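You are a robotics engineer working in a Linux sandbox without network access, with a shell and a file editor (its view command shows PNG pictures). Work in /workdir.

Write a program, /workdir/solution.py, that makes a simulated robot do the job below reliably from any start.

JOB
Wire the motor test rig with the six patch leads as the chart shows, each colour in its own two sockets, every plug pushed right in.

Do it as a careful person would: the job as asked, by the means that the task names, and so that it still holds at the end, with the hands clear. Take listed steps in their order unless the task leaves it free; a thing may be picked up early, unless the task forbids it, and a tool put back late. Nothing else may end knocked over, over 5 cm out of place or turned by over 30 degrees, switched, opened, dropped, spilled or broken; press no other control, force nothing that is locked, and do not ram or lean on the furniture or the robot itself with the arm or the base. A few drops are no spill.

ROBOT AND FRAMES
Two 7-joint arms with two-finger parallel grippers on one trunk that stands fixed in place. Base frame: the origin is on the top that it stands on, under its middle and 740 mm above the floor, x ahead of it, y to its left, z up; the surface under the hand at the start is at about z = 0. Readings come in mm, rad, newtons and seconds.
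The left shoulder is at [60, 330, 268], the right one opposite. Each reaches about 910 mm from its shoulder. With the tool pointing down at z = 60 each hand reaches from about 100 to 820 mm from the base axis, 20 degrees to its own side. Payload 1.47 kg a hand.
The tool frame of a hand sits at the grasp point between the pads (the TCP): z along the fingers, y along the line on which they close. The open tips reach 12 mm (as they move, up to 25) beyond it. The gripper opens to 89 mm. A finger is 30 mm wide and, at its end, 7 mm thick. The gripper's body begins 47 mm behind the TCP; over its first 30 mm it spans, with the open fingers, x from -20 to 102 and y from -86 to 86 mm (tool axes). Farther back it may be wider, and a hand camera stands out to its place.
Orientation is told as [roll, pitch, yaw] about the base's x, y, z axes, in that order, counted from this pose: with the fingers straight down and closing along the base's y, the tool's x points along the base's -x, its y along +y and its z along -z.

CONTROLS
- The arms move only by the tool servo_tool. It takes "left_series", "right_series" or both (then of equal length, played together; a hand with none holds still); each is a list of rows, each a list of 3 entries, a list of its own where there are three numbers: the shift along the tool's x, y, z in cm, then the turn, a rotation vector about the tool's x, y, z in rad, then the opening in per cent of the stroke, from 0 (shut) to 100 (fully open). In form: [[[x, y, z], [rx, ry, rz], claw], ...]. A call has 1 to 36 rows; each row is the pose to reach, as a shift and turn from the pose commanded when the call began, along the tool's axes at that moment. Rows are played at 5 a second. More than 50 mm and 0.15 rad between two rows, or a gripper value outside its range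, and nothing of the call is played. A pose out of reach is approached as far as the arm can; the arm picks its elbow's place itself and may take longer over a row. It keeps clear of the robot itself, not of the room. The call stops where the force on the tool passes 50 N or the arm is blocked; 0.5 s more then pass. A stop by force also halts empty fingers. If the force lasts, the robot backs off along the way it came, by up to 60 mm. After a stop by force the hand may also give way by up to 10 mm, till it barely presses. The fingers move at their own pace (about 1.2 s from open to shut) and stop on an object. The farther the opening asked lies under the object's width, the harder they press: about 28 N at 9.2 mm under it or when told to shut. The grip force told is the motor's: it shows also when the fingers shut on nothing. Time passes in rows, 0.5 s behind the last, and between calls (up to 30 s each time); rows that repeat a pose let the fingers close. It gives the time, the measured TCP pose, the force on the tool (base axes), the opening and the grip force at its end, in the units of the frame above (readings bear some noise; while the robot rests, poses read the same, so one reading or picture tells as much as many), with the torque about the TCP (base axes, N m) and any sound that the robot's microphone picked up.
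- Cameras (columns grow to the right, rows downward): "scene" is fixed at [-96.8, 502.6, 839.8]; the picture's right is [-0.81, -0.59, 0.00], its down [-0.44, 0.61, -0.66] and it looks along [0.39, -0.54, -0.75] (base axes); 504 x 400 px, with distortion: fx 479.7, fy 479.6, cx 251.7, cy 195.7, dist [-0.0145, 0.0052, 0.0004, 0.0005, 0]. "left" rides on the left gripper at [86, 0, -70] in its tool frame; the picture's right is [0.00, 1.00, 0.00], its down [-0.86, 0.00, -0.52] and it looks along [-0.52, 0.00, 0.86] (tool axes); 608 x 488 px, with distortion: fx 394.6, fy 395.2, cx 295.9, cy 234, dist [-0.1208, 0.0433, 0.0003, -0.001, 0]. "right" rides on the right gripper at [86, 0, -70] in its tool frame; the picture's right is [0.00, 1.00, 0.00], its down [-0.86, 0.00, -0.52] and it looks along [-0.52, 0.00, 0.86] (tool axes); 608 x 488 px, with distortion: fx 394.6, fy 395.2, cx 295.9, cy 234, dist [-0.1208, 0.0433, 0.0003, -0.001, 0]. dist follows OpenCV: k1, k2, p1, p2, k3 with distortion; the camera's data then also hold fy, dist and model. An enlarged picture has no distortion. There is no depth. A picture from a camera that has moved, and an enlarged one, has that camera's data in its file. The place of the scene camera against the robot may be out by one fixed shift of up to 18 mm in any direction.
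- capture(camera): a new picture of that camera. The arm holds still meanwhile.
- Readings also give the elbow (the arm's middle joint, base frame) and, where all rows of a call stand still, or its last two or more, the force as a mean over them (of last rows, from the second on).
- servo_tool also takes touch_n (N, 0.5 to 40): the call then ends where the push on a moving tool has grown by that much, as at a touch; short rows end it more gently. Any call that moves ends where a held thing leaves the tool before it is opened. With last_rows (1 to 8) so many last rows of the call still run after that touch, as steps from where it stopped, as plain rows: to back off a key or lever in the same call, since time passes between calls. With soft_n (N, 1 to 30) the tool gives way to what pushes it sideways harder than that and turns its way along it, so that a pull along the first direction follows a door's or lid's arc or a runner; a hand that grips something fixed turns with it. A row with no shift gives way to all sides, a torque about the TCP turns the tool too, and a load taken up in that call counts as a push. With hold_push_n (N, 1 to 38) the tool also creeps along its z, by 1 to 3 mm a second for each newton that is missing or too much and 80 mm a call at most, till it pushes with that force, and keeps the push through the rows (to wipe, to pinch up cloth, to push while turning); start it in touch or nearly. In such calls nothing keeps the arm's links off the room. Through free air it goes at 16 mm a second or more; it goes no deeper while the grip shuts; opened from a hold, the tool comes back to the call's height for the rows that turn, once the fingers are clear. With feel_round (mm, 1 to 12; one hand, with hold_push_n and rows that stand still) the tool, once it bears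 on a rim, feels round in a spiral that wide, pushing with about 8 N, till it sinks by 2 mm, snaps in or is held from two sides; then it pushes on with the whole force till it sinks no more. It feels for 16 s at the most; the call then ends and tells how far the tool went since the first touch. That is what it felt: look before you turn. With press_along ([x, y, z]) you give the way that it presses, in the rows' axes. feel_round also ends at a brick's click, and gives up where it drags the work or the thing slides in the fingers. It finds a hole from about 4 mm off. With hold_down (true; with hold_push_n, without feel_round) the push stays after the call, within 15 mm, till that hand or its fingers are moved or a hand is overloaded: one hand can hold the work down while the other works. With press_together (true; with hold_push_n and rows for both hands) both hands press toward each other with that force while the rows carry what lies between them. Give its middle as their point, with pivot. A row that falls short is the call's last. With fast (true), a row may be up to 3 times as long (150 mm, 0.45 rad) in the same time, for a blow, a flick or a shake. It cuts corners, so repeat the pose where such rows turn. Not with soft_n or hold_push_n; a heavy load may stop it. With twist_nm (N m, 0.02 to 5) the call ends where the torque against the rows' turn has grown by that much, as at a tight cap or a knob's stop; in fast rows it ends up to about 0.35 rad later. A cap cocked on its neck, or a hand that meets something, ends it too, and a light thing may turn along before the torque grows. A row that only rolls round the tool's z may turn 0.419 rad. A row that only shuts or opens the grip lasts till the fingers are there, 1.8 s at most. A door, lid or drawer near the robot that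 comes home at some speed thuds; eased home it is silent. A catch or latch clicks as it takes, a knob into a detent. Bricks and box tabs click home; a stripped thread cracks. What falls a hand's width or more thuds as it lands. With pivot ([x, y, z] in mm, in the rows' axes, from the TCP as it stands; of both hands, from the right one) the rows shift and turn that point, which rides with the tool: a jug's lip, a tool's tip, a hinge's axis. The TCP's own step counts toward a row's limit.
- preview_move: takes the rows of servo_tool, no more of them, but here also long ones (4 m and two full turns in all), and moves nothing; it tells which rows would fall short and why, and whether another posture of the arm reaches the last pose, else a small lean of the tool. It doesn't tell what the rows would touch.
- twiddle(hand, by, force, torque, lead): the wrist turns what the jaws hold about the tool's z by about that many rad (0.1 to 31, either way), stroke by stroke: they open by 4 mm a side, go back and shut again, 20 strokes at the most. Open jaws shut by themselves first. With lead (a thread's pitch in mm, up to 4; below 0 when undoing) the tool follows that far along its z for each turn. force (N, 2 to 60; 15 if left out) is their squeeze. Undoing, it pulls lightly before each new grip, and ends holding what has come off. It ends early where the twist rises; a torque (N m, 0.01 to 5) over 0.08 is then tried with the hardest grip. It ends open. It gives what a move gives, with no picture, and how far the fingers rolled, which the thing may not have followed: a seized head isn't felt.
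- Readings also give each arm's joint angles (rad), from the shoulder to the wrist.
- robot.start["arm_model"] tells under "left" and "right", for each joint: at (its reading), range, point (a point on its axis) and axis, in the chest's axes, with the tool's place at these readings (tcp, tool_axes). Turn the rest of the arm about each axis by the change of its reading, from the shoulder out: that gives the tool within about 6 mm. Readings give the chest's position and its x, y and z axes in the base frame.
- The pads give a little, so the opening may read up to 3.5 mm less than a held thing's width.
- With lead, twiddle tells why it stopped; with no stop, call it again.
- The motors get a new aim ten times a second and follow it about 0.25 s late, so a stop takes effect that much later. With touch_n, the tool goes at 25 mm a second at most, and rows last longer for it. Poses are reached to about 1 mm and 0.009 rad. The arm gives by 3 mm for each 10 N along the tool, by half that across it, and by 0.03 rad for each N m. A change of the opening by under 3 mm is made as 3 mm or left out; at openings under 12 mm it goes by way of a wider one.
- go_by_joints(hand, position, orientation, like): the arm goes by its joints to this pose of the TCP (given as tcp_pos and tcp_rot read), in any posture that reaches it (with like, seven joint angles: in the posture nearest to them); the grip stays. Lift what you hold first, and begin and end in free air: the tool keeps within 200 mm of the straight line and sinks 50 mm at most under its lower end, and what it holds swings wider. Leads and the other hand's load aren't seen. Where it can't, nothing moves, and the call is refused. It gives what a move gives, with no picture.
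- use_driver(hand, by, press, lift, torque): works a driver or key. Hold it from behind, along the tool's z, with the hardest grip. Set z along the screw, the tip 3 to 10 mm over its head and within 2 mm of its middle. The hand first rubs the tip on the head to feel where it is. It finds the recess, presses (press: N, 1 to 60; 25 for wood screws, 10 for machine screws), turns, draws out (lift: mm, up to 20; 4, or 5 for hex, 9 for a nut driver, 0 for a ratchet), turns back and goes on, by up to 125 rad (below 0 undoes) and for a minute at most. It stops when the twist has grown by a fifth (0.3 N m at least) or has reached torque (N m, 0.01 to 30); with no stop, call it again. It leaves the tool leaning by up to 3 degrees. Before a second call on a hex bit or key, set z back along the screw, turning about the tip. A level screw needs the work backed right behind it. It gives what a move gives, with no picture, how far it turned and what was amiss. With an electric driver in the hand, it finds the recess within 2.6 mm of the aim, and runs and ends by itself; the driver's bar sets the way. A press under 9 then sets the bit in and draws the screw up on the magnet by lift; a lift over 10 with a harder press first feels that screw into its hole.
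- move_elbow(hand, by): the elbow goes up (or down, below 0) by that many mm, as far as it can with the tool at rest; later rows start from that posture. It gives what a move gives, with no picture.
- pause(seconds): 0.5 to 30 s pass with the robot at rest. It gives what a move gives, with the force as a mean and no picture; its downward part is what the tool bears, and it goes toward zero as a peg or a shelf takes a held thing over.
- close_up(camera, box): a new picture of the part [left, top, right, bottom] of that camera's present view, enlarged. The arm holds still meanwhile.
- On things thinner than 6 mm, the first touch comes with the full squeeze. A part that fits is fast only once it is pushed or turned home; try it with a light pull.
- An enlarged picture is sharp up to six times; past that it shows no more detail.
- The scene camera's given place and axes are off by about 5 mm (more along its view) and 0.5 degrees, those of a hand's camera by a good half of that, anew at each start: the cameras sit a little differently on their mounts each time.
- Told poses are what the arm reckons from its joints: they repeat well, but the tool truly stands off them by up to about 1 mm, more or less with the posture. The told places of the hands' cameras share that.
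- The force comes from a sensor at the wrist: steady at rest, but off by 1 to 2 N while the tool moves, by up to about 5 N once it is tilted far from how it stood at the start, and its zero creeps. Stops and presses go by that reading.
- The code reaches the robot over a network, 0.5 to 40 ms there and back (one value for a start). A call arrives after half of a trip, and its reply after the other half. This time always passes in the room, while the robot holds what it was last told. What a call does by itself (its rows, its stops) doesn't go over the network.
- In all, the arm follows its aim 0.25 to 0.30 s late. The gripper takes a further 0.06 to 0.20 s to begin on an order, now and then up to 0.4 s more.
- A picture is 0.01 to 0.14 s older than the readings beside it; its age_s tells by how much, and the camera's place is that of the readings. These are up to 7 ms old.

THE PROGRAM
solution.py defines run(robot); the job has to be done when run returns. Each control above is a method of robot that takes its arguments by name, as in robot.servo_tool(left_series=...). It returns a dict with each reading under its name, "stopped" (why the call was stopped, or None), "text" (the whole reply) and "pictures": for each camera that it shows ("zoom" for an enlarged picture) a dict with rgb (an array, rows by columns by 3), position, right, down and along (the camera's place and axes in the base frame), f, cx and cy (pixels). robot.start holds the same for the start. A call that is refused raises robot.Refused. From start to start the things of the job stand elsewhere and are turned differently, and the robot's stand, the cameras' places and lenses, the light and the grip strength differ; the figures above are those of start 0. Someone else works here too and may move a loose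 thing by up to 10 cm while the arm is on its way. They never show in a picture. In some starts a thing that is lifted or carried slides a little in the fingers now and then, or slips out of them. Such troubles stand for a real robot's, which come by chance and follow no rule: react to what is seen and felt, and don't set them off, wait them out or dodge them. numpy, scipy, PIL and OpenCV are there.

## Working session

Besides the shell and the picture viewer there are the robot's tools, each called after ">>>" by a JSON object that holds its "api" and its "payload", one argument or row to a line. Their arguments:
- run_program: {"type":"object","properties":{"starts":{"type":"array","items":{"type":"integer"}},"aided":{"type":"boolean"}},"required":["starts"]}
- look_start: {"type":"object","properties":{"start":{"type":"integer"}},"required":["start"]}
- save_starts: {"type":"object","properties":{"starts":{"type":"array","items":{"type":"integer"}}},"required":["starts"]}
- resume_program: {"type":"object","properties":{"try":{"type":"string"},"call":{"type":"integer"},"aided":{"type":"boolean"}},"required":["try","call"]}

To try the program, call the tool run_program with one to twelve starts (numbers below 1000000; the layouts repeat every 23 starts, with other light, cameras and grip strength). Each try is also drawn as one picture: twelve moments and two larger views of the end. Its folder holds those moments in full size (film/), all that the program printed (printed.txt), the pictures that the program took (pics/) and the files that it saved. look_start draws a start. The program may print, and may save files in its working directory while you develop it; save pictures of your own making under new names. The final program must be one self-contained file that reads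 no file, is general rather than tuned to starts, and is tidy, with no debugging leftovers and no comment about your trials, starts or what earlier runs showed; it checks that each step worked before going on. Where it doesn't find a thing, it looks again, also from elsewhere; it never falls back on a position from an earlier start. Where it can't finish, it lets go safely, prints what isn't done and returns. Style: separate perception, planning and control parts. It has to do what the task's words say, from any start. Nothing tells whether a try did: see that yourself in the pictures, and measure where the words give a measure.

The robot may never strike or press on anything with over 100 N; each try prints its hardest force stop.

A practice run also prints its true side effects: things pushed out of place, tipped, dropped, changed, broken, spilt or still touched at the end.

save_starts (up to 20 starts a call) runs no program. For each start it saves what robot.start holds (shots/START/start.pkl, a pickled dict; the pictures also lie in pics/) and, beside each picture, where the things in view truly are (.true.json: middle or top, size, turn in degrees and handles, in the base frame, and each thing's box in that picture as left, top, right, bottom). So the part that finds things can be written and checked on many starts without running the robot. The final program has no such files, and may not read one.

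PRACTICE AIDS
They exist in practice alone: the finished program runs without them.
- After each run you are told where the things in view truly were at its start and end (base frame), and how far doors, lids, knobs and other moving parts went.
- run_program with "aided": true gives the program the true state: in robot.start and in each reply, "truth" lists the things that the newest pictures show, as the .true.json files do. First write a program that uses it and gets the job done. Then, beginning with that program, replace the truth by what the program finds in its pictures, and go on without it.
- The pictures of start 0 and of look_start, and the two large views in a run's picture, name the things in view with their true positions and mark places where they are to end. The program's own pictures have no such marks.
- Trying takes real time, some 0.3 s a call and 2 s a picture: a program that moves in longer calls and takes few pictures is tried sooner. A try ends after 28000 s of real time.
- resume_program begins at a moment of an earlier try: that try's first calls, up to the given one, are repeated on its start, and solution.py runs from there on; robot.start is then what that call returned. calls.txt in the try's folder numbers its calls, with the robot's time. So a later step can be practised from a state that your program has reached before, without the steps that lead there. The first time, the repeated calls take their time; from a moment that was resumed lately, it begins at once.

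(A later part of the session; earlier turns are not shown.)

```bash
cd /workdir; cat src/j_carry.py src/m_lookout.py
```

```text
# ======================================================================
# Planning: where things are to go, and the way there
# ======================================================================

CABLE_LENGTH = 176.0
LEAD_LENGTH = CABLE_LENGTH + 2 * BOOT_END
CARRY_Z, ENTRY_RISE = 300.0, 130.0
YAWS = np.arange(24) * np.pi / 12


def seated_plug(socket, boot):
    """A plug that is right home in a socket, with its boot at about this heading."""
    boot = level(boot)
    return Plug(socket + BODY_FOOT * UP, np.c_[boot, np.cross(-UP, boot), -UP])


def upright_angles(pin, yaws):
    """Roll, pitch and yaw of the tool that point a pin, given in the tool's axes, straight down."""
    x, y, z = TOOL_DOWN @ pin
    return np.stack(np.broadcast_arrays(np.arctan(y / z), np.arctan2(x, np.hypot(y, z)), yaws), -1)


def cable_course(a, b):
    """About where the cable lies between two seated plugs."""
    t = np.linspace(0, 1, 30)[:, None]
    reaches = np.arange(10, 200, 5.0)[:, None, None]
    curves = ((1 - t) ** 3 * a.boot_end + 3 * (1 - t) ** 2 * t * (a.boot_end + reaches * a.boot)
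              + 3 * (1 - t) * t ** 2 * (b.boot_end + reaches * b.boot) + t ** 3 * b.boot_end)
    lengths = np.linalg.norm(np.diff(curves, axis=1), axis=-1).sum(1)
    return curves[np.abs(lengths - CABLE_LENGTH).argmin()]


def boot_costs(socket, partner_socket, partner, empty_sockets):
    """For each of YAWS as the boot's heading: how ill the cable would lie. `partner` is the other plug, if seated."""
    chord, costs = heading(partner_socket - socket), []
    natural = np.interp(np.linalg.norm(partner_socket - socket), [105, 160], np.radians([75, 50]))
    for boot in YAWS:
        off = wrap(boot - chord)
        other = partner or seated_plug(partner_socket, chord + np.pi - off)
        course = cable_course(seated_plug(socket, boot), other)
        cost = 0.8 * (abs(off) - natural) ** 2 + 4.0 * max(abs(off) - 1.8, 0)
        cost += 0.8 * max(np.sin(off) * np.sin(heading(other.boot) - chord + np.pi), 0)
        for empty in empty_sockets:
            cost += 1.5 * np.exp(-(np.linalg.norm((course - empty)[:, :2], axis=1).min() / 25) ** 2)
        costs.append(cost)
    return np.array(costs)


def ground_spots(rig, near, nearest, farthest, step):
    """Places on the table and what stands on it, within a range of distances from a point."""
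    spots = near[:2] + grid(*[np.arange(-farthest, farthest + 1, step)] * 2)
    distances = np.linalg.norm(spots - near[:2], axis=1)
    spots = spots[(distances >= nearest) & (distances <= farthest)]
    return lifted(spots, rig.height(spots))


def spot_costs(room, spots, obstacles):
    """How ill each spot suits as an open, flat place for a plug that may miss it by a few centimetres."""
    ways = level(np.arange(16) * np.pi / 8)
    around = spots[:, None] + np.vstack([radius * ways for radius in (10, 20, 30, 42, 56)])
    above = around + 22 * UP
    uneven = ((room.rig.height(around) != spots[:, 2:]) | (room.furniture_distance(above) < 21.5)
              | (room.stand_distance(above) < 30) | (around[..., 0] < TABLE_EDGE_X))
    crowded = np.exp(-(cKDTree(obstacles[:, :2]).query(around[..., :2])[0] / 22) ** 2)
    return 12.0 * uneven.mean(1) + 5.0 * crowded.mean(1)


def pin_heading_costs(room, spot):
    """For each of YAWS as the pin's heading: how hard a plug that lies flat on the spot would be to take."""
    poses = pose_with(np.array([FINGER_HALF_WIDTH, 0, FINGER_END]), spot + 0.5 * UP - 12 * level(YAWS),
                      np.c_[0 * YAWS, np.full(len(YAWS), -0.55), YAWS])
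    reach = np.full(len(YAWS), 4.0)
    for hand, arm in room.kinematics.items():
        away = np.linalg.norm((spot - arm.shoulder)[:2])
        if away < 650:
            cleared = cleared_for(room, hand)
            joints, numbers = arm.postures(poses, room.joints[hand])
            np.minimum.at(reach, numbers, 0.5 * tightness(cleared.arm_margin(hand, joints) - 10) + max(away - 450, 0) / 100)
    costs = np.minimum(furniture_costs(room, poses) + reach, 4.0)
    return ndimage.gaussian_filter1d(costs, 2.0, mode="wrap")


def landings(room, spots, costs, toward, count=7):
    """The best few places for a plug that comes to lie with its boot `toward` a point: (cost, spot), the best first."""
    choices, costs = [], costs.copy()
    for _ in range(count):
        spot = spots[costs.argmin()]
        pins = heading(toward - spot) + np.array([-0.5, 0.5]) * np.pi
        choices.append((costs.min() + np.interp(pins, YAWS, pin_heading_costs(room, spot), period=2 * np.pi).mean(), spot))
        costs[np.linalg.norm(spots - spot, axis=1) < 45] += 10.0
    return sorted(choices, key=lambda choice: choice[0])


class Line:
    """A way for the thing held. A corner is a place, the share of the hand's yaw that is done by then, and
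    the hand's slant there: -1 as it took hold, 0 upright, 1 as it is to end."""

    def __init__(self, corners):
        corners = np.array([np.r_[corner] for corner in corners], float)
        steps, self.corners = [corners[0]], [0]
        for a, b in itertools.pairwise(corners):
            count = int(np.ceil(max(np.linalg.norm((b - a)[:3]) / 45, 14 * (b - a)[3], 4 * (b - a)[4], 1)))
            steps += list(np.linspace(a, b, count + 1)[1:])
            self.corners.append(len(steps) - 1)
        self.points, self.shares, self.slants = np.split(np.array(steps), [3, 4], 1)

    def routes(self, starts, end_angles):
        """The tool's poses along the line, from each pose at which it takes hold of the line's first point."""
        held = np.einsum("nji,nj->ni", frames_of(starts), self.points[0] - starts[:, :3])
        first, last = starts[:, None, 3:], end_angles[:, None]
        angles = np.concatenate([np.maximum(-self.slants, 0) * first[..., :2] + np.maximum(self.slants, 0) * last[..., :2],
                                 first[..., 2:] + self.shares * (last - first)[..., 2:]], -1)
        poses = np.concatenate([np.broadcast_to(self.points, angles.shape), angles], -1)
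        return shifted(poses, -np.einsum("nkij,nj->nki", frames_of(poses), held))


def peel_corners(place, far_end):
    """Corners that lift a lead off its ground by one place without dragging it; `far_end` is its other plug.

    A plug that stands in a hole of the rack is drawn out slantwise, in line with its boot and pin, lest it wedge."""
    if far_end is None:
        return [(place, 0, -1), (place + 28 * UP, 0, -1), (lifted(place, CARRY_Z), 0.2, 0)]
    span, standing = np.linalg.norm(place - far_end.origin), far_end.tilt < 0.3
    outward = unit(place - far_end.origin)
    pull = unit(unit(lifted(far_end.boot if standing else outward, 0)) + (1.55 if standing else 4.0) * UP)
    corners = [(place, 0, -1), (place + 28 * UP - outward * np.clip(span - 195, 0, 8), 0, -1)]
    if span > 120:
        corners.append((far_end.origin + unit(outward + pull) * min(span, 185), 0, -0.5))
    return corners + [(far_end.origin + 175 * pull, 0.05, 0), (far_end.origin + 245 * pull, 0.15, 0),
                      (lifted(far_end.origin + 245 * pull, CARRY_Z), 0.3, 0)]


def socket_corners(socket):
    return [(socket + (PIN_TIP + 28) * UP, 1, 1), (socket + BODY_FOOT * UP, 1, 1)]


def landing_corners(landing, goal):
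    """Corners that set the hanging end of a lead down on a spot, and tip it over toward where the hand goes next."""
    return [(lifted(landing, CARRY_Z), 1, 0), (landing + 205 * UP, 1, 0),
            (lifted(landing + 0.4 * (goal - landing), landing[2] + 130), 1, 0)]


def first_plug_line(plug, far_end, landing, socket):
    """Lifts the whole lead, lays its far end on the landing spot, and ends with the plug in the socket."""
    return Line(peel_corners(plug.origin, far_end) + landing_corners(landing, socket) + socket_corners(socket))


def relay_line(pinch, far_end, landing, goal):
    """Lifts the whole lead by its cable, lays its far end on the landing spot and the near end on the goal."""
    return Line(peel_corners(pinch, far_end) + landing_corners(landing, goal) + [(goal + 50 * UP, 1, 0), (goal + 12 * UP, 1, 0)])


def within_reach(point, partner, reach=172):
    """The nearest place to a point that the cable of a seated plug allows."""
    offset = point - partner.origin
    return partner.origin + offset * min(1.0, reach / np.linalg.norm(offset))


def second_plug_line(plug, partner, socket):
    """Keeps within the cable's reach of the seated partner, and ends with the plug in the socket."""
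    high = within_reach(lifted(plug.origin + 0.15 * (partner.origin - plug.origin), 135), partner)
    return Line([(plug.origin, 0, -1), (plug.origin + 25 * UP, 0, -1), (high, 0.1, -0.2),
                 (within_reach(lifted(socket, 135), partner), 1, 0.6)] + socket_corners(socket))


def socket_ends(room, plug, poses, socket, heading_costs, others):
    """For each grasp and each of YAWS: the tool's angles with the plug in the socket, and their costs."""
    angles, costs = [], []
    for pose in poses:
        held = plug.seen_from(pose)
        ends = pose_with(held.origin, socket + (BODY_FOOT + 1.0) * UP, upright_angles(held.pin, YAWS))
        ends = raised(ends, np.maximum(PANEL_Z - carried(ends, HAND_POINTS)[..., 2].min(1), 0) + 0.1)
        boots = np.interp(heading(frames_of(ends) @ held.boot), YAWS, heading_costs, period=2 * np.pi)
        angles.append(ends[:, 3:])
        costs.append(boots + furniture_costs(room, ends) + plug_costs(ends, others))
    return np.array(angles), np.array(costs)


class Carry:
    """A planned carry: the posture above the grasp, and the tool's poses from the grasp on."""

    def __init__(self, hand, cost, entry, route, line):
        self.hand, self.cost, self.entry, self.route, self.line = hand, cost, entry, route, line


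def track(room, hand, joints, routes):
    """Follows routes from postures as the servo would: the last postures, and the least clearance on the way."""
    joints, margins = joints.copy(), np.full(len(joints), np.inf)
    for step in range(routes.shape[1]):
        alive = margins > 0
        if not alive.any():
            break
        joints[alive], error = room.kinematics[hand].approach(joints[alive], routes[alive, step], 3)
        margins[alive] = np.minimum(margins[alive], np.where(error < 0.01, room.arm_margin(hand, joints[alive]), -1))
    return joints, margins


def plan_carry(room, hand, poses, costs, line, end_angles, end_costs, postures=None):
    """The best way for a hand to take hold at one of the poses and follow the line; None if there is none."""
    joints, numbers = postures or room.kinematics[hand].postures(poses, room.joints[hand])
    if len(joints) == 0:
        return None
    rises = np.linspace(0, ENTRY_RISE, 4)
    entries, margins = track(room, hand, joints, raised(poses[numbers, None], rises * np.ones((len(joints), 1))))
    start_costs = costs[numbers] + 0.1 * travel_cost(room.joints[hand], entries) + 0.25 * tightness(margins)
    posture, end, way = grid(range(len(joints)), range(end_costs.shape[1]), (0, 1)).astype(int).T
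    starts, ends = poses[numbers[posture]], end_angles[numbers[posture], end].copy()
    spin = wrap(ends[:, 2] - starts[:, 5])
    spin -= way * 2 * np.pi * np.sign(spin)
    ends[:, 2] = starts[:, 5] + spin
    totals = start_costs[posture] + end_costs[numbers[posture], end] + 0.06 * spin ** 2
    order = np.argsort(totals)[:np.isfinite(totals).sum()]
    best = None
    for batch in np.array_split(order[:2400], np.arange(300, min(len(order), 2400), 300)):
        if len(batch) == 0 or (best and best.cost < totals[batch[0]] + 0.3):
            break
        routes = line.routes(starts[batch], ends[batch])
        leaving = raised(routes[:, -1:], rises[1:] * np.ones((len(batch), 1)))
        margins = track(room, hand, joints[posture[batch]], np.concatenate([routes, leaving], 1))[1]
        trial = totals[batch] + 0.5 * tightness(margins - 5)
        for k in np.argsort(trial)[:20]:
            if trial[k] < (best.cost if best else np.inf) and hand_is_clear(room, routes[k, 1:-1]):
                best = Carry(hand, trial[k], entries[posture[batch[k]]], routes[k], line)
    return best


def plan_touch(room, hand, place):
    """The best way for a hand to come straight down on a place with its fingertips; None if there is none."""
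    poses = pose_with(finger_reach(0) * UP, place, YAWS[::2, None] * UP)
    line = Line([(place + height * UP, 0, 0) for height in (0, 15, 30)])
    turns = 0.15 * np.abs(wrap(poses[:, 5] - heading(-room.kinematics[hand].forward(room.joints[hand][None])[1][0, :, 0])))
    return plan_carry(room, hand, poses, furniture_costs(room, poses) + turns, line, poses[:, None, 3:], np.zeros((len(poses), 1)))


def hand_is_clear(room, route):
    points = carried(route, HAND_POINTS)
    return min(room.furniture_distance(points).min(), room.stand_distance(points).min() - 8) > 5


def is_clear(room, hand, poses):
    """Whether an arm can go from where it is through some poses."""
    route = np.vstack([poses[:1]] + [straight_route(a, b, 45.0) for a, b in itertools.pairwise(poses)])
    return track(room, hand, room.joints[hand][None], route[None])[1][0] > 3 and hand_is_clear(room, route)

# ======================================================================
# Control: looking for the plugs, and measuring them
# ======================================================================

class Lookout:
    """Knows where the loose plugs were last seen, and which lead lay across which."""

    def __init__(self, cell):
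        self.cell = cell
        spots = cell.rig.to_base(lifted(grid(np.arange(-320, 390, 40), np.arange(-500, 500, 40)), 0))
        spots = lifted(spots, cell.rig.height(spots))
        self.spots = spots[[cell.room.is_open_ground(spot + 400 * UP, spot + 5 * UP) for spot in spots]]
        racks = cell.rig.to_base(lifted(grid(np.linspace(-120, 120, 5), [-304, 304]), RACK_Z))
        self.hints = {colour: racks for colour in COLOURS}
        self.plugs = {colour: [] for colour in COLOURS}
        self.cables = {colour: np.zeros((0, 3)) for colour in COLOURS}
        self.crossings, self.phantoms = set(), []

    def urgency(self, seated, reach):
        """For each spot, how far it is from where a plug that is still missing should be; inf if none can be there."""
        distances = np.full(len(self.spots), np.inf)
        for colour, partners in seated.items():
            known = partners + [plug for plug in self.plugs[colour] if plug.score > SURE_SCORE]
            if len(known) < 2:
                here = cKDTree(self.hints[colour][:, :2]).query(self.spots[:, :2])[0]
                if known:
                    here[np.linalg.norm((self.spots - known[0].origin)[:, :2], axis=1) > LEAD_LENGTH + 10] = np.inf
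                distances = np.minimum(distances, here)
        return np.where(distances < reach, distances, np.inf)

    def candidates(self, view, colours):
        """The plugs that a view seems to show, but for those that a closer look has not borne out."""
        return [(colour, plug) for colour, plug in find_plugs(view, self.cell.room, colours)
                if plug.score > (0.48 if colour in GREYS else 0.35)
                and not any(c == colour and np.linalg.norm((place - plug.middle)[:2]) < 10 for c, place in self.phantoms)]

    def note(self, view, seated):
        """Adds what a view shows to what is known."""
        for colour, plug in self.candidates(view, list(seated)):
            if all(13 < np.linalg.norm((plug.middle - partner.middle)[:2]) < 235 for partner in seated[colour]):
                plugs = sorted(self.plugs[colour] + [plug], key=lambda p: -p.score)
                self.plugs[colour] = [p for i, p in enumerate(plugs)
                                      if all(np.linalg.norm((p.middle - q.middle)[:2]) > 13 for q in plugs[:i])][:3]
        cables, crossings = loose_leads(view, self.cell.room, list(seated))
        self.cables.update({colour: np.vstack([self.cables[colour], points]) for colour, points in cables.items()})
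        self.crossings |= crossings

    def search(self, seated, reach):
        """Looks for the loose plugs of some colours within `reach` of where they should be.

        `seated` lists for each of these colours its plug that is home, if any."""
        arms, unseen = self.cell.arms, np.ones(len(self.spots), bool)
        for colour in seated:
            self.forget(colour)
        while np.isfinite(urgency := np.where(unseen, self.urgency(seated, reach), np.inf)).any():
            first = urgency.argmin()
            group = (np.linalg.norm(self.spots - self.spots[first], axis=1) < 300) & (urgency < urgency[first] + 95)
            unseen[first] = False
            try:
                hand = self.cell.aim_camera(self.spots[group], 380.0)
            except Setback:
                continue
            pose, eye = arms.poses[hand][None], arms.camera(hand).position
            shown = in_picture(pose, self.spots)[0] & ~self.cell.room.robot_hides(hand, arms.joints[hand][None], eye[None], self.spots)[0]
            unseen[first] = shown[first]
            unseen &= shown | (np.linalg.norm(self.spots - self.spots[first], axis=1) > 45)
            while np.isfinite(urgency := np.where(unseen & shown, self.urgency(seated, reach), np.inf)).any():
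                first = urgency.argmin()
                near = (np.linalg.norm(self.spots - self.spots[first], axis=1) < 110) & (urgency < urgency[first] + 95)
                view = arms.enlarged(hand, self.spots[near].mean(0), 112.0)
                self.note(view, seated)
                unseen &= ~(shown & view.contains(view.project(self.spots), 50))
                unseen[first] = False
        for colour, partners in seated.items():
            plugs = self.plugs[colour]
            self.plugs[colour] = [p for p in plugs if np.linalg.norm(p.origin - plugs[0].origin) < 235][:2 - len(partners)]
            if plugs:
                self.hints[colour] = np.array([plug.middle for plug in self.plugs[colour]])
        debug("search", " | ".join(c + "".join(" (%d,%d,%d)%.2f" % (*self.cell.rig.to_local(p.origin), p.score) for p in self.plugs[c]) for c in seated), [a + ">" + b for a, b in self.crossings if a in seated])

    def forget(self, colour):
        self.plugs[colour], self.cables[colour] = [], np.zeros((0, 3))
        self.crossings = {pair for pair in self.crossings if colour not in pair}

    def glance(self, hand, colour, place):
        """The plug that a hand's camera shows near a place from where it is; None if it shows none."""
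        seen = self.candidates(self.cell.arms.enlarged(hand, place, 100.0), [colour])
        return max((plug for _, plug in seen), default=None, key=lambda p: p.score - np.linalg.norm(p.middle - place) / 600)

    def close_views(self, place, count):
        """Enlarged views of a place: one from above, the others from different sides."""
        views = []
        for _ in range(count):
            try:
                views.append(self.cell.arms.enlarged(self.cell.aim_camera(place, 210.0, unlike=views), place, 48.0))
            except Setback:
                if len(views) < 2:
                    raise
        return views

    def measure(self, colour, rough):
        """The exact pose of a plug that was seen, and the leads round it."""
        views = self.close_views(rough.middle, 3)
        salient, possible = zip(*(lead_maps(view, view.px_per_mm(rough.middle)) for view in views))
        middle = triangulate(views, [maps[colour] for maps in salient], rough.middle)
        middles = np.vstack([middle, middle + 3 * np.eye(3), middle - 3 * np.eye(3), rough.middle])
        plug = fit_plug(views, [maps[colour] for maps in possible], middles, 10)
        debug("measure", colour, plug=plug, views=views, rig=self.cell.rig)
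        if plug.score < 0.3:
            self.phantoms.append((colour, rough.middle))
        return settled(plug, self.cell.rig), Clutter(views, self.cell.rig, plug.middle, colour, plug)

    def others(self, plug):
        """The loose plugs but for one."""
        return [p for plugs in self.plugs.values() for p in plugs
                if p.score > SURE_SCORE and np.linalg.norm((p.middle - plug.middle)[:2]) > 8]
```

```bash
cd /workdir; for s in 0 6; do echo == $s; cut -c1-200 runs/026_start$s/printed.txt | head -70; done
```

```text
== 0
swing off by 0.22 [ 1.381  0.001 -0.368  2.064  0.097  1.082  1.998] [ 1.162  0.003 -0.148  2.061  0.099  1.086  1.997]
[47 83s] calib [329.6 -15.4  -0. ] 0.22 [10, 10, 5, 7, 11, 9, 10, 9, 10, 12, 12, 9, 6, 12] 
[65 138s] search red (-155,313,6)0.81 (47,326,25)0.74 | black (-19,265,26)0.78 (137,224,5)0.71 | white (105,304,22)0.80 (-31,155,45)0.55 | yellow (-106,-304,23)0.75 (107,-304,28)0.70 | blue (-25,-299,
[72 154s] measure red d001 at [ 47.3 325.7  27.8] tilt 75 boot -0 score 0.78
[72 154s] grasps [1.08 1.38 1.59] 0 
[72 154s] insert red IN left 4.0 [377.69 298.24  52.41  -0.    -0.53   1.6 ] [ 0.    0.79 -0.26] [-50. 162.  42.] 
[76 167s] drift [-0.42 -0.17 -0.18] d002 at [ 46.9 325.5  27.7] tilt 75 boot -0 score 0.76
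[79 172s] shut 12.0 high -0.8 
[83 184s] landed [ 28.  61. -36.] d003 at [-20.2 225.2   4.8] tilt 66 boot 51 score 0.72
[85 190s] landed [-37. -37.   6.] d004 at [-84.6 126.6  47.3] tilt 77 boot 52 score 0.76
[87 196s] landed [ 47.  61. -36.] d005 at [ -5.2 221.7   7.8] tilt 129 boot 33 score 0.55
[89 199s] inspect [-0.82  0.51  0.07] d006 at [49.  52.7 93.8] tilt 4 boot -0 score 0.76
[91 205s] depth 11.0 of 14.0 
[96 213s] press 5.2 False None [-4.6  4.6 18.5] [-3.09, 3.02, 11.6] 
Setback: the left hand fell 9 mm and 0.00 rad short: None
[104 220s] measure red d007 at [50.  52.3 56.1] tilt 1 boot -1 score 0.71
[107 228s] press 5.0 False None [-5.4  4.4 18.8] [-3.32, 2.84, 11.82] 
Setback: the left hand fell 9 mm and 0.00 rad short: None
[115 236s] measure red d008 at [49.8 52.6 56. ] tilt 0 boot 0 score 0.75
[118 242s] press 4.9 False None [-3.4  3.1 16.4] [-1.99, 1.8, 9.77] 
Setback: the left hand fell 9 mm and 0.01 rad short: None
[126 250s] measure red d009 at [49.7 52.  55.8] tilt 0 boot -0 score 0.75
[129 257s] press 4.9 False None [-4.4  4.9 19.3] [-2.96, 3.02, 12.07] 
Setback: the left hand fell 9 mm and 0.00 rad short: None
[137 265s] measure red d010 at [49.7 52.  56.1] tilt 0 boot 0 score 0.75
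[140 273s] press 4.8 False None [-4.1  5.5 19.1] [-2.66, 3.3, 11.75] 
Setback: the left hand fell 9 mm and 0.01 rad short: None
[148 280s] measure red d011 at [49.6 52.2 55.8] tilt 1 boot 1 score 0.75
[151 288s] press 4.8 False None [-4.6  5.1 19.2] [-3.04, 2.93, 11.59] 
Setback: the left hand fell 9 mm and 0.00 rad short: None
[159 296s] measure red d012 at [49.8 51.6 55.8] tilt 0 boot -0 score 0.74
[162 303s] press 4.7 False None [-3.8  4.1 19.2] [-2.21, 2.33, 10.9] 
Setback: the left hand fell 8 mm and 0.01 rad short: None
[170 311s] measure red d013 at [49.9 51.8 55.5] tilt 0 boot -0 score 0.74
[173 318s] press 4.6 False None [-5.2  4.2 18.2] [-2.81, 2.47, 10.38] 
Setback: the left hand fell 8 mm and 0.01 rad short: None
[181 326s] measure red d014 at [50.  51.8 55.1] tilt 0 boot -0 score 0.74
[184 333s] press 4.5 False None [-4.9  3.9 17.1] [-2.68, 2.47, 10.31] 
Setback: the left hand fell 9 mm and 0.01 rad short: None
[192 341s] measure red d015 at [49.8 51.8 55.3] tilt 0 boot -0 score 0.74
[195 348s] press 4.6 False None [-5.7  4.6 20.2] [-2.76, 2.74, 11.01] 
Setback: the left hand fell 8 mm and 0.00 rad short: None
[203 357s] measure red d016 at [49.9 51.9 55.1] tilt 0 boot -0 score 0.74
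[206 363s] press 4.7 False None [-4.8  5.4 21. ] [-3.03, 3.31, 12.42] 
Setback: the left hand fell 9 mm and 0.01 rad short: None
[214 372s] measure red d017 at [50.  51.9 55.1] tilt 0 boot 0 score 0.74
[217 379s] press 4.4 False None [-4.8  5.5 20.4] [-2.9, 3.13, 11.89] 
Setback: the left hand fell 9 mm and 0.01 rad short: None
[225 387s] measure red d018 at [49.9 51.9 55.2] tilt 0 boot -0 score 0.73
[228 394s] press 4.6 False None [-5.7  4.9 19.3] [-3.41, 3.1, 11.68] 
Setback: the left hand fell 8 mm and 0.00 rad short: None
[236 403s] measure red d019 at [49.9 51.8 55.1] tilt 0 boot 0 score 0.74
[239 410s] press 4.5 False None [-5.5  5.1 19.1] [-3.41, 3.04, 11.9] 
Setback: the left hand fell 9 mm and 0.00 rad short: None
[247 418s] measure red d020 at [49.9 51.9 55.1] tilt 0 boot -0 score 0.73
[250 425s] press 4.6 False None [-6.   4.5 19.3] [-3.72, 2.85, 11.76] 
Setback: the left hand fell 8 mm and 0.00 rad short: None
[258 433s] measure red d021 at [49.8 51.8 55.3] tilt 0 boot -0 score 0.73
[261 440s] press 4.5 False None [-5.7  5.  19.5] [-3.01, 2.41, 11.12] 
Setback: the left hand fell 8 mm and 0.01 rad short: None
[269 448s] measure red d022 at [49.9 52.  55. ] tilt 0 boot -0 score 0.74
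[272 455s] press 4.6 False None [-5.4  4.9 21. ] [-3.25, 2.46, 11.62] 
Setback: the left hand fell 9 mm and 0.00 rad short: None
[280 463s] measure red d023 at [49.9 51.9 55.3] tilt 0 boot -0 score 0.75
[283 470s] press 4.6 False None [-4.3  4.7 18.2] [-2.55, 2.34, 10.17] 
Setback: the left hand fell 8 mm and 0.01 rad short: None
[291 478s] measure red d024 at [50.  51.7 54.9] tilt 0 boot -0 score 0.74
[294 485s] press 4.6 False None [-4.6  5.  18.4] [-2.89, 2.5, 10.63] 
Setback: the left hand fell 8 mm and 0.00 rad short: None
[302 494s] measure red d025 at [49.9 51.8 55.3] tilt 0 boot 0 score 0.74
== 6
swing off by 0.43 [ 1.357  0.013 -0.342  2.067  0.066  1.078 -0.532] [ 0.929  0.01   0.089  2.07   0.061  1.075 -0.531]
[45 75s] calib [ 329.64 -114.76    0.  ] 0.25 [10, 10, 9, 10, 10, 8, 10, 9, 9, 12, 9, 9, 7, 6] 
[60 112s] search red (27,334,25)0.79 (-26,315,25)0.69 | black (33,235,6)0.71 (-166,245,5)0.70 | white (29,312,24)0.82 (-168,291,5)0.80 | yellow (47,-280,25)0.74 (-147,-280,4)0.69 | blue (-26,-307,25)0
[68 136s] measure red d001 at [-26.1 315.9  27.5] tilt 76 boot 14 score 0.78
[68 136s] grasps [4.56 4.88 5.99] 14 
[75 152s] measure red d002 at [ 26.9 333.6  29.4] tilt 84 boot 6 score 0.74
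[75 152s] grasps [ 9.2  10.96 10.97] 6 
[75 152s] insert red IN left 6.1 [314.89 200.62  53.77  -0.    -0.55   3.12] [0.   0.79 2.88] [-50. 162.  42.] 
[79 165s] drift [0.41 0.05 0.05] d003 at [-25.7 315.9  27.8] tilt 77 boot 14 score 0.71
[82 170s] shut 12.1 high -0.3 
[85 179s] landed [ 52. -34.   6.] d004 at [  4.1 128.7  50.2] tilt 134 boot 43 score 0.56
[87 187s] landed [-13.  -0.   6.] d005 at [-60.3 162.1  50. ] tilt 129 boot 48 score 0.60
[89 191s] inspect [-3.11 -0.3  -1.14] d006 at [49.2 51.8 94.3] tilt 3 boot -0 score 0.40
[91 195s] depth -2.0 of 14.2 
[92 200s] feel 8.8 [-0.08  1.21] 
[97 208s] press 6.2 False None [-3.   3.8 16.9] [-1.72, 2.39, 10.65] 
Setback: the left hand fell 10 mm and 0.01 rad short: None
[105 216s] measure red d007 at [50.  51.9 57. ] tilt 0 boot -0 score 0.69
[108 224s] press 5.9 False None [-4.4  4.9 17.8] [-2.67, 2.82, 11.22] 
Setback: the left hand fell 10 mm and 0.01 rad short: None
[116 231s] measure red d008 at [50.2 52.1 57.3] tilt 0 boot -0 score 0.71
[119 238s] press 5.8 False None [-4.3  5.4 18.2] [-2.59, 3.07, 10.97] 
Setback: the left hand fell 10 mm and 0.01 rad short: None
[127 246s] measure red d009 at [50.1 51.9 56.9] tilt 0 boot -0 score 0.71
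[130 253s] press 5.8 False None [-3.   3.8 15.6] [-2.02, 2.47, 9.82] 
Setback: the left hand fell 10 mm and 0.00 rad short: None
[138 260s] measure red d010 at [50.2 52.1 56.6] tilt 0 boot 0 score 0.73
[141 267s] press 5.6 False None [-3.3  4.2 15. ] [-2.49, 3.19, 10.21] 
Setback: the left hand fell 10 mm and 0.00 rad short: None
[149 275s] measure red d011 at [50.  51.9 56.5] tilt 0 boot -0 score 0.71
[152 282s] press 5.4 False None [-3.   3.2 15.4] [-1.99, 1.93, 9.95] 
Setback: the left hand fell 10 mm and 0.00 rad short: None
[160 290s] measure red d012 at [50.1 51.9 56.7] tilt 0 boot 0 score 0.73
[163 296s] press 5.3 False None [-4.4  4.9 18.1] [-2.65, 2.76, 10.66] 
Setback: the left hand fell 10 mm and 0.01 rad short: None
[171 304s] measure red d013 at [50.  52.1 56.4] tilt 0 boot -0 score 0.71
[174 311s] press 5.4 False None [-3.   4.  15.6] [-1.78, 2.34, 9.32] 
Setback: the left hand fell 8 mm and 0.01 rad short: None
[182 318s] measure red d014 at [50.1 52.1 56.6] tilt 0 boot 0 score 0.73
[185 325s] press 5.5 False None [-3.8  4.6 16. ] [-2.41, 2.54, 9.53] 
Setback: the left hand fell 9 mm and 0.01 rad short: None
[193 333s] measure red d015 at [50.  51.9 56.6] tilt 0 boot -0 score 0.72
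[196 339s] press 5.2 False None [-3.8  3.8 15.7] [-2.18, 1.76, 8.91] 
Setback: the left hand fell 8 mm and 0.00 rad short: None
[204 348s] measure red d016 at [50.2 51.9 56.4] tilt 0 boot 0 score 0.73
[207 355s] press 5.2 False None [-4.   5.  18.3] [-2.39, 2.87, 11.19] 
Setback: the left hand fell 9 mm and 0.01 rad short: None
[215 363s] measure red d017 at [50.  52.  56.3] tilt 1 boot -1 score 0.70
[218 370s] press 5.6 False None [-4.9  4.9 18.3] [-3.0, 3.03, 11.4] 
Setback: the left hand fell 10 mm and 0.01 rad short: None
[226 378s] measure red d018 at [50.  51.8 56.3] tilt 1 boot -0 score 0.72
[229 385s] press 5.3 False None [-4.2  4.8 17.8] [-2.18, 2.44, 10.88] 
Setback: the left hand fell 10 mm and 0.01 rad short: None
[237 394s] measure red d019 at [49.9 51.8 56. ] tilt 1 boot -1 score 0.71
[240 401s] press 5.0 False None [-3.3  5.2 18.4] [-1.87, 3.03, 10.73] 
Setback: the left hand fell 9 mm and 0.01 rad short: None
[248 410s] measure red d020 at [50.  52.  55.7] tilt 1 boot -1 score 0.72
[251 416s] press 5.0 False None [-1.5  2.9 15.1] [-1.08, 1.96, 9.38] 
Setback: the left hand fell 9 mm and 0.01 rad short: None
[259 425s] measure red d021 at [50.  51.6 55.5] tilt 1 boot -0 score 0.71
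[262 432s] press 5.2 False None [-3.6  6.2 17.3] [-1.77, 3.38, 11.0] 
Setback: the left hand fell 8 mm and 0.00 rad short: None
[270 440s] measure red d022 at [50.2 52.  56.4] tilt 0 boot 0 score 0.68
[273 446s] press 5.1 False None [-3.3  5.5 19.7] [-2.06, 3.44, 12.15] 
Setback: the left hand fell 9 mm and 0.00 rad short: None
[281 454s] measure red d023 at [50.5 51.7 56.2] tilt 175 boot 0 score 0.51
[286 462s] search yellow (47,-280,25)0.74 (-146,-280,5)0.67 | blue (-26,-306,26)0.73 (7,-268,24)0.71 | green (-159,-337,5)0.75 (46,-357,22)0.73 ['yellow>blue'] 
[294 476s] measure green d024 at [  40.5 -347.    44.5] tilt 4 boot -4 score 0.76
[294 476s] grasps [0.14 0.18 0.31] 0 
[294 476s] insert green MINUS right 2.0 [ 368.77 -460.95   70.27   -0.03    0.07    2.38] [0.   0.   2.09] [-58.   6.  42.] 
```

```bash
cd /workdir; sed -n 88,100p runs/026_start0/calls.txt | cut -c1-260; python3 - <<'E'
import pickle,numpy as np
np.set_printoptions(precision=2,suppress=True,linewidth=200)
L=pickle.load(open('runs/026_start0/log.pkl','rb'))
for i in range(90,99):
    n,kw,e=L[i]
    print(i,n,{k:(v if 'series' not in k else (len(v),np.round(v[-1][0],2).tolist(),v[-1][2])) for k,v in kw.items()})
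    if not isinstance(e,str): print('   ',e.get('left_tcp_pos'),e.get('left_tcp_rot'),e.get('left_ft_force'),e.get('clock'))
print(L[96][2]['text'])
E
```

```text
88 199.1 s servo_tool
89 199.1 s close_up
90 201.7 s servo_tool
91 204.7 s servo_tool
92 206.1 s servo_tool
93 207.9 s servo_tool
94 209.9 s go_by_joints
95 211.7 s servo_tool
96 212.9 s servo_tool
97 214.5 s servo_tool
98 215.7 s servo_tool
99 217.0 s go_by_joints
100 217.0 s close_up
90 servo_tool {'left_series': (2, [-1.96, -0.04, 1.62], 0.0)}
    [401.9, 30.5, 87.4] [-0.002, 0.859, -0.262] [-1.2, 1.7, 2.7] 201.7
91 servo_tool {'left_series': (12, [-1.34, 0.01, 1.13], 0.0), 'touch_n': 9.0}
    [402.6, 31.0, 72.9] [0.0, 0.862, -0.26] [-2.8, 3.2, 10.1] 204.7
92 servo_tool {'left_series': (1, [0.0, 0.0, 0.0], 22.471910112359552)}
    [402.5, 31.0, 72.9] [0.003, 0.859, -0.26] [-1.3, 1.5, 2.5] 206.1
93 servo_tool {'left_series': (6, [9.83, 0.03, -8.5], 22.471910112359552)}
    [401.9, 31.1, 199.8] [0.002, 0.853, -0.26] [-1.2, 1.5, 2.5] 207.9
94 go_by_joints {'hand': 'left', 'position': [379.67814474628364, 36.520969748146996, 220.19997413725218], 'orientation': [-1.0435654995633968e-07, -1.202324624305362e-07, 2.2299590616524752e-09], 'like': [0.76911829876645, -0.10770316041418493, -0.026098446926505092, 2.1836356486673005, -0.0030903966677083283, 1.0655748503498614, -2.396735302109736]}
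    [379.9, 36.7, 220.4] [0.002, 0.002, -0.003] [0.4, -0.3, 0.2] 209.9
95 servo_tool {'left_series': (6, [-0.01, 0.01, 11.63], 0.0)}
    [380.1, 36.7, 103.8] [0.0, 0.002, 0.006] [0.1, 0.2, 0.2] 211.7
96 servo_tool {'left_series': (3, [0.02, 0.03, -0.03], 0.0), 'hold_push_n': 28.0}
    [380.7, 35.8, 95.3] [-0.001, -0.002, -0.003] [-4.6, 4.6, 18.5] 212.9
97 servo_tool {'left_series': (5, [0.04, 0.1, -12.48], 0.0)}
    [378.7, 38.2, 210.8] [-0.001, 0.0, -0.003] [0.2, 0.3, 0.0] 214.5
98 servo_tool {'left_series': (1, [0.0, 0.0, 0.0], 20.224719101123597)}
    [378.8, 38.1, 211.0] [-0.001, 0.0, -0.003] [0.1, 0.1, 0.0] 215.7
clock: 212.9
left_tcp_pos: [380.7, 35.8, 95.3]
left_tcp_rot: [-0.001, -0.002, -0.003]
left_ft_force: [-4.6, 4.6, 18.5]
left_mean force: [-3.09, 3.02, 11.6]
left_torque: [0.12, 0.2, 0.0]
left_opening: 0.0
left_finger_force: 22.5
left_joint angles: [0.686, 0.093, 0.056, 2.353, -0.007, 0.695, -2.398]
left_elbow: [120.0, 277.9, 555.0]
right_tcp_pos: [359.4, -329.9, 564.6]
right_tcp_rot: [-0.183, -0.064, 1.241]
right_ft_force: [-0.6, 0.6, -0.9]
right_mean force: [-0.6, 0.5, -0.83]
right_torque: [-0.09, -0.12, -0.03]
right_opening: 88.8
right_finger_force: 0.0
right_joint angles: [-0.019, -0.454, 0.01, 1.504, 0.007, 1.897, 1.901]
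right_elbow: [-21.1, -328.1, 554.0]
left joints allow a turn about the tool's z of: [0.698, -5.411]
chest position: [-0.2, -0.0, 267.9]
chest axes: [[1.0, 0.0, 0.0002], [0.0, 1.0, 0.0], [-0.0002, 0.0, 1.0]]
```

```bash
cd /workdir; for s in 12 14; do echo == $s; cut -c1-220 runs/026_start$s/printed.txt | grep -v "press\|Setback: the .* hand fell\|tilt [01] " | head -60; done
```

```text
== 12
[46 78s] calib [ 279.88 -264.88    0.  ] 0.32 [11, 10, 6, 6, 8, 8, 6, 8, 9, 7, 5, 6, 7, 8] 
[68 137s] search red (-105,349,23)0.70 (106,348,22)0.69 | black (159,221,3)0.69 (-10,274,25)0.67 | white (199,320,5)0.72 (29,319,25)0.71 | yellow (21,-326,26)0.74 (-72,-416,6)0.73 | blue (20,-282,25)0.81 (-22,-293,26)0.7
[75 155s] grasps [0.01 0.05 0.15] 0 
[75 155s] insert red +12 V right 1.2 [374.69  83.22  51.55   0.     0.35   3.14] [0.   0.35 6.02] [72. -6. 42.] 
[82 171s] shut 11.6 high -0.9 
[86 182s] landed [ 77. -23. -36.] d003 at [146.  -29.8   6.3] tilt 96 boot 38 score 0.75
[88 188s] landed [-28.  30.   6.] d004 at [46.6 23.4 47.8] tilt 87 boot 78 score 0.56
[90 193s] inspect [4.84 0.05 1.81] d005 at [ 21.6 153.5  94.8] tilt 9 boot -9 score 0.69
[92 199s] depth 11.2 of 14.5 
............................................................................................................................................................................................................................
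END 0 606
== 14
[43 69s] calib [ 330.34 -315.06    0.  ] 0.28 [11, 6, 9, 5, 9, 8, 8, 11, 12, 12, 10, 10, 12, 10] 
[60 116s] search red (7,356,24)0.81 (-27,323,27)0.78 | black (-210,222,7)0.74 (-7,227,7)0.74 | white (-105,306,22)0.77 (106,306,22)0.72 | yellow (109,-304,23)0.68 (-98,-304,26)0.59 | blue (-110,-267,24)0.84 | green (-194
[66 129s] grasps [0.04 0.05 0.05] 0 
[66 129s] insert yellow OUT right 1.7 [ 429.98 -618.31   52.22    0.02   -0.01    3.13] [-0.    0.    2.36] [-60. -12.  42.] 
[72 146s] shut 11.7 high -0.9 
[76 158s] landed [-32.  65.   6.] d003 at [-92.   54.1  50.7] tilt 158 boot 5 score 0.47
[78 162s] landed [33. 22.  6.] d004 at [-25.6   9.5  45.6] tilt 32 boot -25 score 0.62
[80 166s] inspect [-2.49  0.3   4.73] d005 at [ 54.4 -55.6  89.3] tilt 20 boot 20 score 0.37
[82 171s] depth 1.8 of 14.5 
[83 174s] feel 10.8 [-1.21  0.95] 
[140 250s] measure yellow d010 at [ 49.9 -52.   55.1] tilt 179 boot 0 score 0.57
[145 254s] search blue (-109,-267,25)0.83 (-287,-294,6)0.69 | green (-193,-328,6)0.75 (6,-370,4)0.74 [] 
[151 266s] measure blue d011 at [-109.6 -267.    27.7] tilt 76 boot -22 score 0.78
[151 266s] grasps [0.37 0.45 0.63] 0 
[151 266s] insert blue PLUS right 3.8 [ 218.39 -573.07   50.77   -0.     -0.24   -1.31] [-0.    1.08 -1.83] [-198. -264.    0.] 
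[156 279s] drift [ 0.17 -0.1   0.09] d012 at [-109.4 -267.1   27.9] tilt 76 boot -22 score 0.76
[159 284s] shut 12.0 high -0.4 
[162 293s] landed [-33.  37.   6.] d013 at [-234.2 -228.4    6.1] tilt 92 boot -11 score 0.72
[164 299s] landed [  1. -24.   6.] d014 at [-199.5 -289.6    6.5] tilt 99 boot -18 score 0.74
[166 305s] inspect [-1.96  0.48 -2.34] d015 at [ -77.5 -154.3   94.2] tilt 7 boot -3 score 0.62
[168 309s] depth 6.1 of 14.5 
[192 339s] measure blue d017 at [ -77.1 -154.1   56.6] tilt 175 boot -4 score 0.47
[197 344s] search blue (-183,-205,7)0.76 | green (-194,-328,6)0.81 (2,-376,5)0.73 [] 
[203 354s] measure green d018 at [-194.  -328.5    6.5] tilt 98 boot -17 score 0.72
[203 354s] grasps [1.58 2.51] 0 
[203 354s] insert green OUT B right 3.9 [ 120.82 -650.49   28.64   -0.     -0.76    0.41] [-0.    0.96  1.31] [68. 18. 42.] 
[208 368s] drift [0.19 0.56 0.09] d019 at [-193.8 -327.9    8.1] tilt 98 boot -17 score 0.74
[211 373s] shut 12.0 high -0.0 
[215 385s] landed [ 71.  27. -36.] d020 at [137.6  42.9   7.8] tilt 127 boot -43 score 0.62
[217 392s] landed [-57. -14. -26.] d021 at [11.6  5.8 13.6] tilt 38 boot 37 score 0.54
[219 398s] landed [ 82.  76. -36.] d022 at [149.3  91.6   3.7] tilt 45 boot -42 score 0.60
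[223 406s] depth 10.5 of 12.3 
Setback: the green plug is not home in OUT B
Setback: the green plug is not home in OUT B
[243 428s] grasps [0.02 0.02 0.02] 0 
[243 428s] insert green OUT B right 2.1 [ 257.31 -372.28   79.06   -0.01    0.34   -0.57] [ 0.    0.35 -0.52] [ 58. -22.  42.] 
[251 447s] shut 12.0 high -0.1 
[254 455s] landed [15.  7.  6.] d027 at [ 71.9 -18.1  48. ] tilt 91 boot 39 score 0.77
[258 464s] depth 10.5 of 14.5 
Setback: the green plug is not home in OUT B
Setback: the green plug is not home in OUT B
[278 484s] grasps [0.06 0.06 0.06] 0 
[278 484s] insert green MINUS right 2.5 [ 261.   -374.37   76.34    0.      0.78   -0.53] [ 0.    0.79 -2.36] [  12. -294.   20.] 
[283 497s] shut 11.7 high -0.4 
[287 508s] landed [-25. -23.   6.] d031 at [ -15.  -314.9   26.4] tilt 98 boot 31 score 0.78
[289 512s] inspect [-0.68  0.9  -5.29] d032 at [ -16.9 -154.    99.2] tilt 7 boot 7 score 0.70
[291 516s] depth -1.6 of 12.6 
[292 526s] feel 3.2 [-0.97 -2.89] 
Setback: the pin didn't go into the socket
[304 540s] measure green d033 at [ -16.4 -151.7   63.4] tilt 7 boot 7 score 0.76
[315 556s] measure green d034 at [ -18.5 -151.2   63.6] tilt 6 boot 4 score 0.77
[326 570s] measure green d035 at [ -18.2 -153.1   57.5] tilt 2 boot 1 score 0.75
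............................................................................................................................................................................................................................
END 0 610
```

```bash
cd /workdir; cat > solution.py <<'E'
import numpy as np
np.set_printoptions(precision=2,suppress=True)
def run(robot):
    def show(t,o): print(t,o['left_tcp_pos'],o['left_ft_force'],o.get('left_mean force'),o['stopped'],[l for l in o['text'].split('\n') if 'sound' in l or 'snap' in l or 'click' in l],o['clock'])
    r=lambda x,y,z:[[x,y,z],[0,0,0],0]
    o=robot.servo_tool(left_series=[r(0,0,0.15*i) for i in range(1,12)],touch_n=3.0); show('touch',o)
    o=robot.servo_tool(left_series=[r(0,0,0)]*8,hold_push_n=28.0); show('hold',o)
    o=robot.servo_tool(left_series=[r(0,0,0)]*3); show('rest',o)
    o=robot.servo_tool(left_series=[r(0,0,-2)]*2); show('up',o)
    o=robot.servo_tool(left_series=[r(0,0,0.1*i) for i in range(1,25)],touch_n=3.0); show('touch',o)
    o=robot.servo_tool(left_series=[r(0,0,0.1*i) for i in range(1,25)],touch_n=30.0); show('push',o)
    o=robot.servo_tool(left_series=[r(0,0,0)]*3); show('rest',o)
    o=robot.servo_tool(left_series=[r(0,0,-1)]*2); show('up',o)
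    o=robot.servo_tool(left_series=[r(0,0,0.1*i) for i in range(1,25)],touch_n=3.0); show('touch',o)
    o=robot.servo_tool(left_series=[r(0,0,-3)]*2); show('up',o)
E
```

```text
(no output)
```

>>> {"api": "resume_program", "payload": {
  "try": "026_start0",
  "call": 95,
  "aided": true
}}

```text
start 0: the program ran to its end; ended at 231 s after 10 calls; force stops 0; side effects: none; picture: runs/027_start0/film.png
truly, at the start (base frame, mm): red patch lead middle [272.0, 312.0, 24.0]; red banana plug middle [373.0, 315.0, 26.0], turned -178.0 degrees; black patch lead middle [406.0, 225.0, 17.0]; black banana plug middle [314.0, 255.0, 26.0], turned -5.0 degrees; black banana plug middle [472.0, 203.0, 6.0], turned -103.0 degrees; white patch lead middle [330.0, 285.0, 24.0]; white banana plug middle [230.0, 289.0, 24.0], turned 0.0 degrees; white banana plug middle [430.0, 289.0, 24.0], turned 180.0 degrees; yellow patch lead middle [330.0, -323.0, 24.0]; yellow banana plug middle [230.0, -319.0, 24.0], turned 0.0 degrees; yellow banana plug middle [430.0, -319.0, 24.0], turned 180.0 degrees; blue patch lead middle [356.0, -329.0, 26.0]; blue banana plug middle [304.0, -309.0, 26.0], turned 50.0 degrees; blue banana plug middle [351.0, -294.0, 26.0], turned -32.0 degrees; green patch lead middle [391.0, -347.0, 29.0]; green banana plug middle [293.0, -369.0, 27.0], turned 13.0 degrees
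truly, at the end (base frame, mm): red patch lead middle [356.0, 135.0, 50.0]; red banana plug middle [331.0, 212.0, 9.0], turned -40.0 degrees; red banana plug middle [380.0, 41.0, 52.0], turned 87.0 degrees; black patch lead middle [406.0, 225.0, 17.0]; black banana plug middle [314.0, 255.0, 26.0], turned -5.0 degrees; black banana plug middle [472.0, 203.0, 6.0], turned -103.0 degrees; white patch lead middle [330.0, 285.0, 24.0]; white banana plug middle [230.0, 289.0, 24.0], turned 0.0 degrees; white banana plug middle [430.0, 289.0, 24.0], turned 180.0 degrees; yellow patch lead middle [330.0, -323.0, 24.0]; yellow banana plug middle [230.0, -319.0, 24.0], turned 0.0 degrees; yellow banana plug middle [430.0, -319.0, 24.0], turned 180.0 degrees; blue patch lead middle [356.0, -329.0, 26.0]; blue banana plug middle [304.0, -309.0, 26.0], turned 50.0 degrees; blue banana plug middle [351.0, -294.0, 26.0], turned -32.0 degrees; green patch lead middle [391.0, -347.0, 29.0]
touch [379.6, 37.0, 95.7] [0.0, 0.3, 0.8] None stopped in row 8 (left hand): the force on the tool changed by as much as was asked; the commanded pose now lies on the row's line, as far along as the tool got [] 213.7
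hold [380.9, 35.7, 95.5] [-8.0, 8.9, 27.8] [-7.55, 7.62, 24.51] None [] 215.9
rest [380.9, 35.6, 95.5] [-7.9, 8.9, 27.6] [-7.94, 8.91, 27.67] None [] 217.1
up [380.2, 36.8, 102.5] [0.0, 0.3, 0.1] None None [] 218.1
touch [380.3, 36.7, 95.6] [0.2, 0.1, 0.5] None stopped in row 11 (left hand): the force on the tool changed by as much as was asked; the commanded pose now lies on the row's line, as far along as the tool got [] 220.8
push [380.5, 36.5, 95.5] [-0.6, 0.7, 2.0] None stopped in row 16 (left hand): the force on the tool changed by as much as was asked; the commanded pose now lies on the row's line, as far along as the tool got [] 224.5
rest [379.7, 37.1, 95.5] [-0.1, 0.0, 0.1] [-0.2, 0.2, 0.69] None [] 225.7
up [379.9, 36.9, 105.2] [0.1, 0.2, 0.1] None None [] 226.7
touch [380.3, 36.4, 95.5] [0.0, 0.2, 0.5] None stopped in row 13 (left hand): the force on the tool changed by as much as was asked; the commanded pose now lies on the row's line, as far along as the tool got [] 229.9
up [380.2, 36.7, 126.0] [-0.1, 0.2, 0.0] None None [] 230.9
```

```bash
cd /workdir; cat > solution.py <<'E'
import numpy as np
np.set_printoptions(precision=2,suppress=True)
def run(robot):
    def show(t,o): print(t,o['left_tcp_pos'],o['left_ft_force'],o['left_torque'],(o['stopped'] or '')[:20],[l for l in o['text'].split('\n') if 'sound' in l or 'snap' in l or 'click' in l],o['clock'])
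    r=lambda x,y,z:[[x,y,z],[0,0,0],0]
    o=robot.servo_tool(left_series=[r(0,0,0)]*2); zero=np.array(o['left_ft_force'])
    o=robot.servo_tool(left_series=[r(0,0,0.15*i) for i in range(1,12)],touch_n=3.0); show('touch',o)
    for want in (6,10,14,18,22,26,26,26,26):
        e=np.array(o['left_ft_force'])-zero-[0,0,want]
        d=e*[0.2,0.2,0.3]
        o=robot.servo_tool(left_series=[r(-d[0]/10,d[1]/10,-d[2]/10)]); show(str(d),o)
    o=robot.servo_tool(left_series=[r(0,0,-3)]*2); show('up',o)
E
```

```text
(no output)
```

>>> {"api": "resume_program", "payload": {
  "try": "026_start0",
  "call": 95,
  "aided": true
}}

```text
start 0: the program ran to its end; ended at 223 s after 12 calls; force stops 0; side effects: none; picture: runs/028_start0/film.png
truly, at the start (base frame, mm): red patch lead middle [272.0, 312.0, 24.0]; red banana plug middle [373.0, 315.0, 26.0], turned -178.0 degrees; black patch lead middle [406.0, 225.0, 17.0]; black banana plug middle [314.0, 255.0, 26.0], turned -5.0 degrees; black banana plug middle [472.0, 203.0, 6.0], turned -103.0 degrees; white patch lead middle [330.0, 285.0, 24.0]; white banana plug middle [230.0, 289.0, 24.0], turned 0.0 degrees; white banana plug middle [430.0, 289.0, 24.0], turned 180.0 degrees; yellow patch lead middle [330.0, -323.0, 24.0]; yellow banana plug middle [230.0, -319.0, 24.0], turned 0.0 degrees; yellow banana plug middle [430.0, -319.0, 24.0], turned 180.0 degrees; blue patch lead middle [356.0, -329.0, 26.0]; blue banana plug middle [304.0, -309.0, 26.0], turned 50.0 degrees; blue banana plug middle [351.0, -294.0, 26.0], turned -32.0 degrees; green patch lead middle [391.0, -347.0, 29.0]; green banana plug middle [293.0, -369.0, 27.0], turned 13.0 degrees
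truly, at the end (base frame, mm): red patch lead middle [356.0, 135.0, 47.0]; red banana plug middle [331.0, 212.0, 9.0], turned -40.0 degrees; red banana plug middle [380.0, 41.0, 46.0], turned 88.0 degrees; black patch lead middle [406.0, 225.0, 17.0]; black banana plug middle [314.0, 255.0, 26.0], turned -5.0 degrees; black banana plug middle [472.0, 203.0, 6.0], turned -103.0 degrees; white patch lead middle [330.0, 285.0, 24.0]; white banana plug middle [230.0, 289.0, 24.0], turned 0.0 degrees; white banana plug middle [430.0, 289.0, 24.0], turned 180.0 degrees; yellow patch lead middle [330.0, -323.0, 24.0]; yellow banana plug middle [230.0, -319.0, 24.0], turned 0.0 degrees; yellow banana plug middle [430.0, -319.0, 24.0], turned 180.0 degrees; blue patch lead middle [356.0, -329.0, 26.0]; blue banana plug middle [304.0, -309.0, 26.0], turned 50.0 degrees; blue banana plug middle [351.0, -294.0, 26.0], turned -32.0 degrees; green patch lead middle [391.0, -347.0, 29.0]
touch [379.9, 37.0, 95.7] [-0.2, 0.4, 0.9] [-0.02, 0.02, 0.01] stopped in row 8 (le [] 214.8
[-0.06  0.04 -1.59] [380.3, 36.6, 95.7] [-1.1, 1.1, 4.6] [0.01, 0.03, 0.01]  [] 215.6
[-0.24  0.18 -1.68] [380.3, 36.6, 95.7] [-1.1, 0.9, 6.1] [-0.01, 0.05, 0.01]  [] 216.4
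[-0.24  0.14 -2.43] [380.2, 35.8, 95.5] [-2.2, 3.0, 11.9] [0.08, 0.1, 0.01]  [] 217.2
[-0.46  0.56 -1.89] [380.4, 35.9, 95.5] [-3.0, 2.2, 13.6] [0.07, 0.11, 0.0]  [] 218.0
[-0.62  0.4  -2.58] [380.4, 35.8, 95.3] [-2.9, 3.3, 18.4] [0.12, 0.13, 0.01]  [] 218.8
[-0.6   0.62 -2.34] [380.3, 35.6, 95.0] [-3.1, 3.3, 21.4] [0.11, 0.13, 0.01]  [] 219.6
[-0.64  0.62 -1.44] [379.9, 36.1, 94.0] [-2.4, 2.4, 20.2] [0.08, 0.08, 0.01]  [] 220.4
[-0.5   0.44 -1.8 ] [379.4, 36.9, 89.9] [-1.6, 2.0, 17.8] [0.06, 0.05, 0.01]  ['heard: snap'] 221.2
[-0.34  0.36 -2.52] [379.4, 36.9, 89.8] [-3.5, 3.7, 22.4] [0.1, 0.1, 0.0]  [] 222.0
up [375.8, 39.7, 107.5] [-0.1, 0.2, 0.0] [-0.02, -0.01, 0.0]  [] 223.0
```

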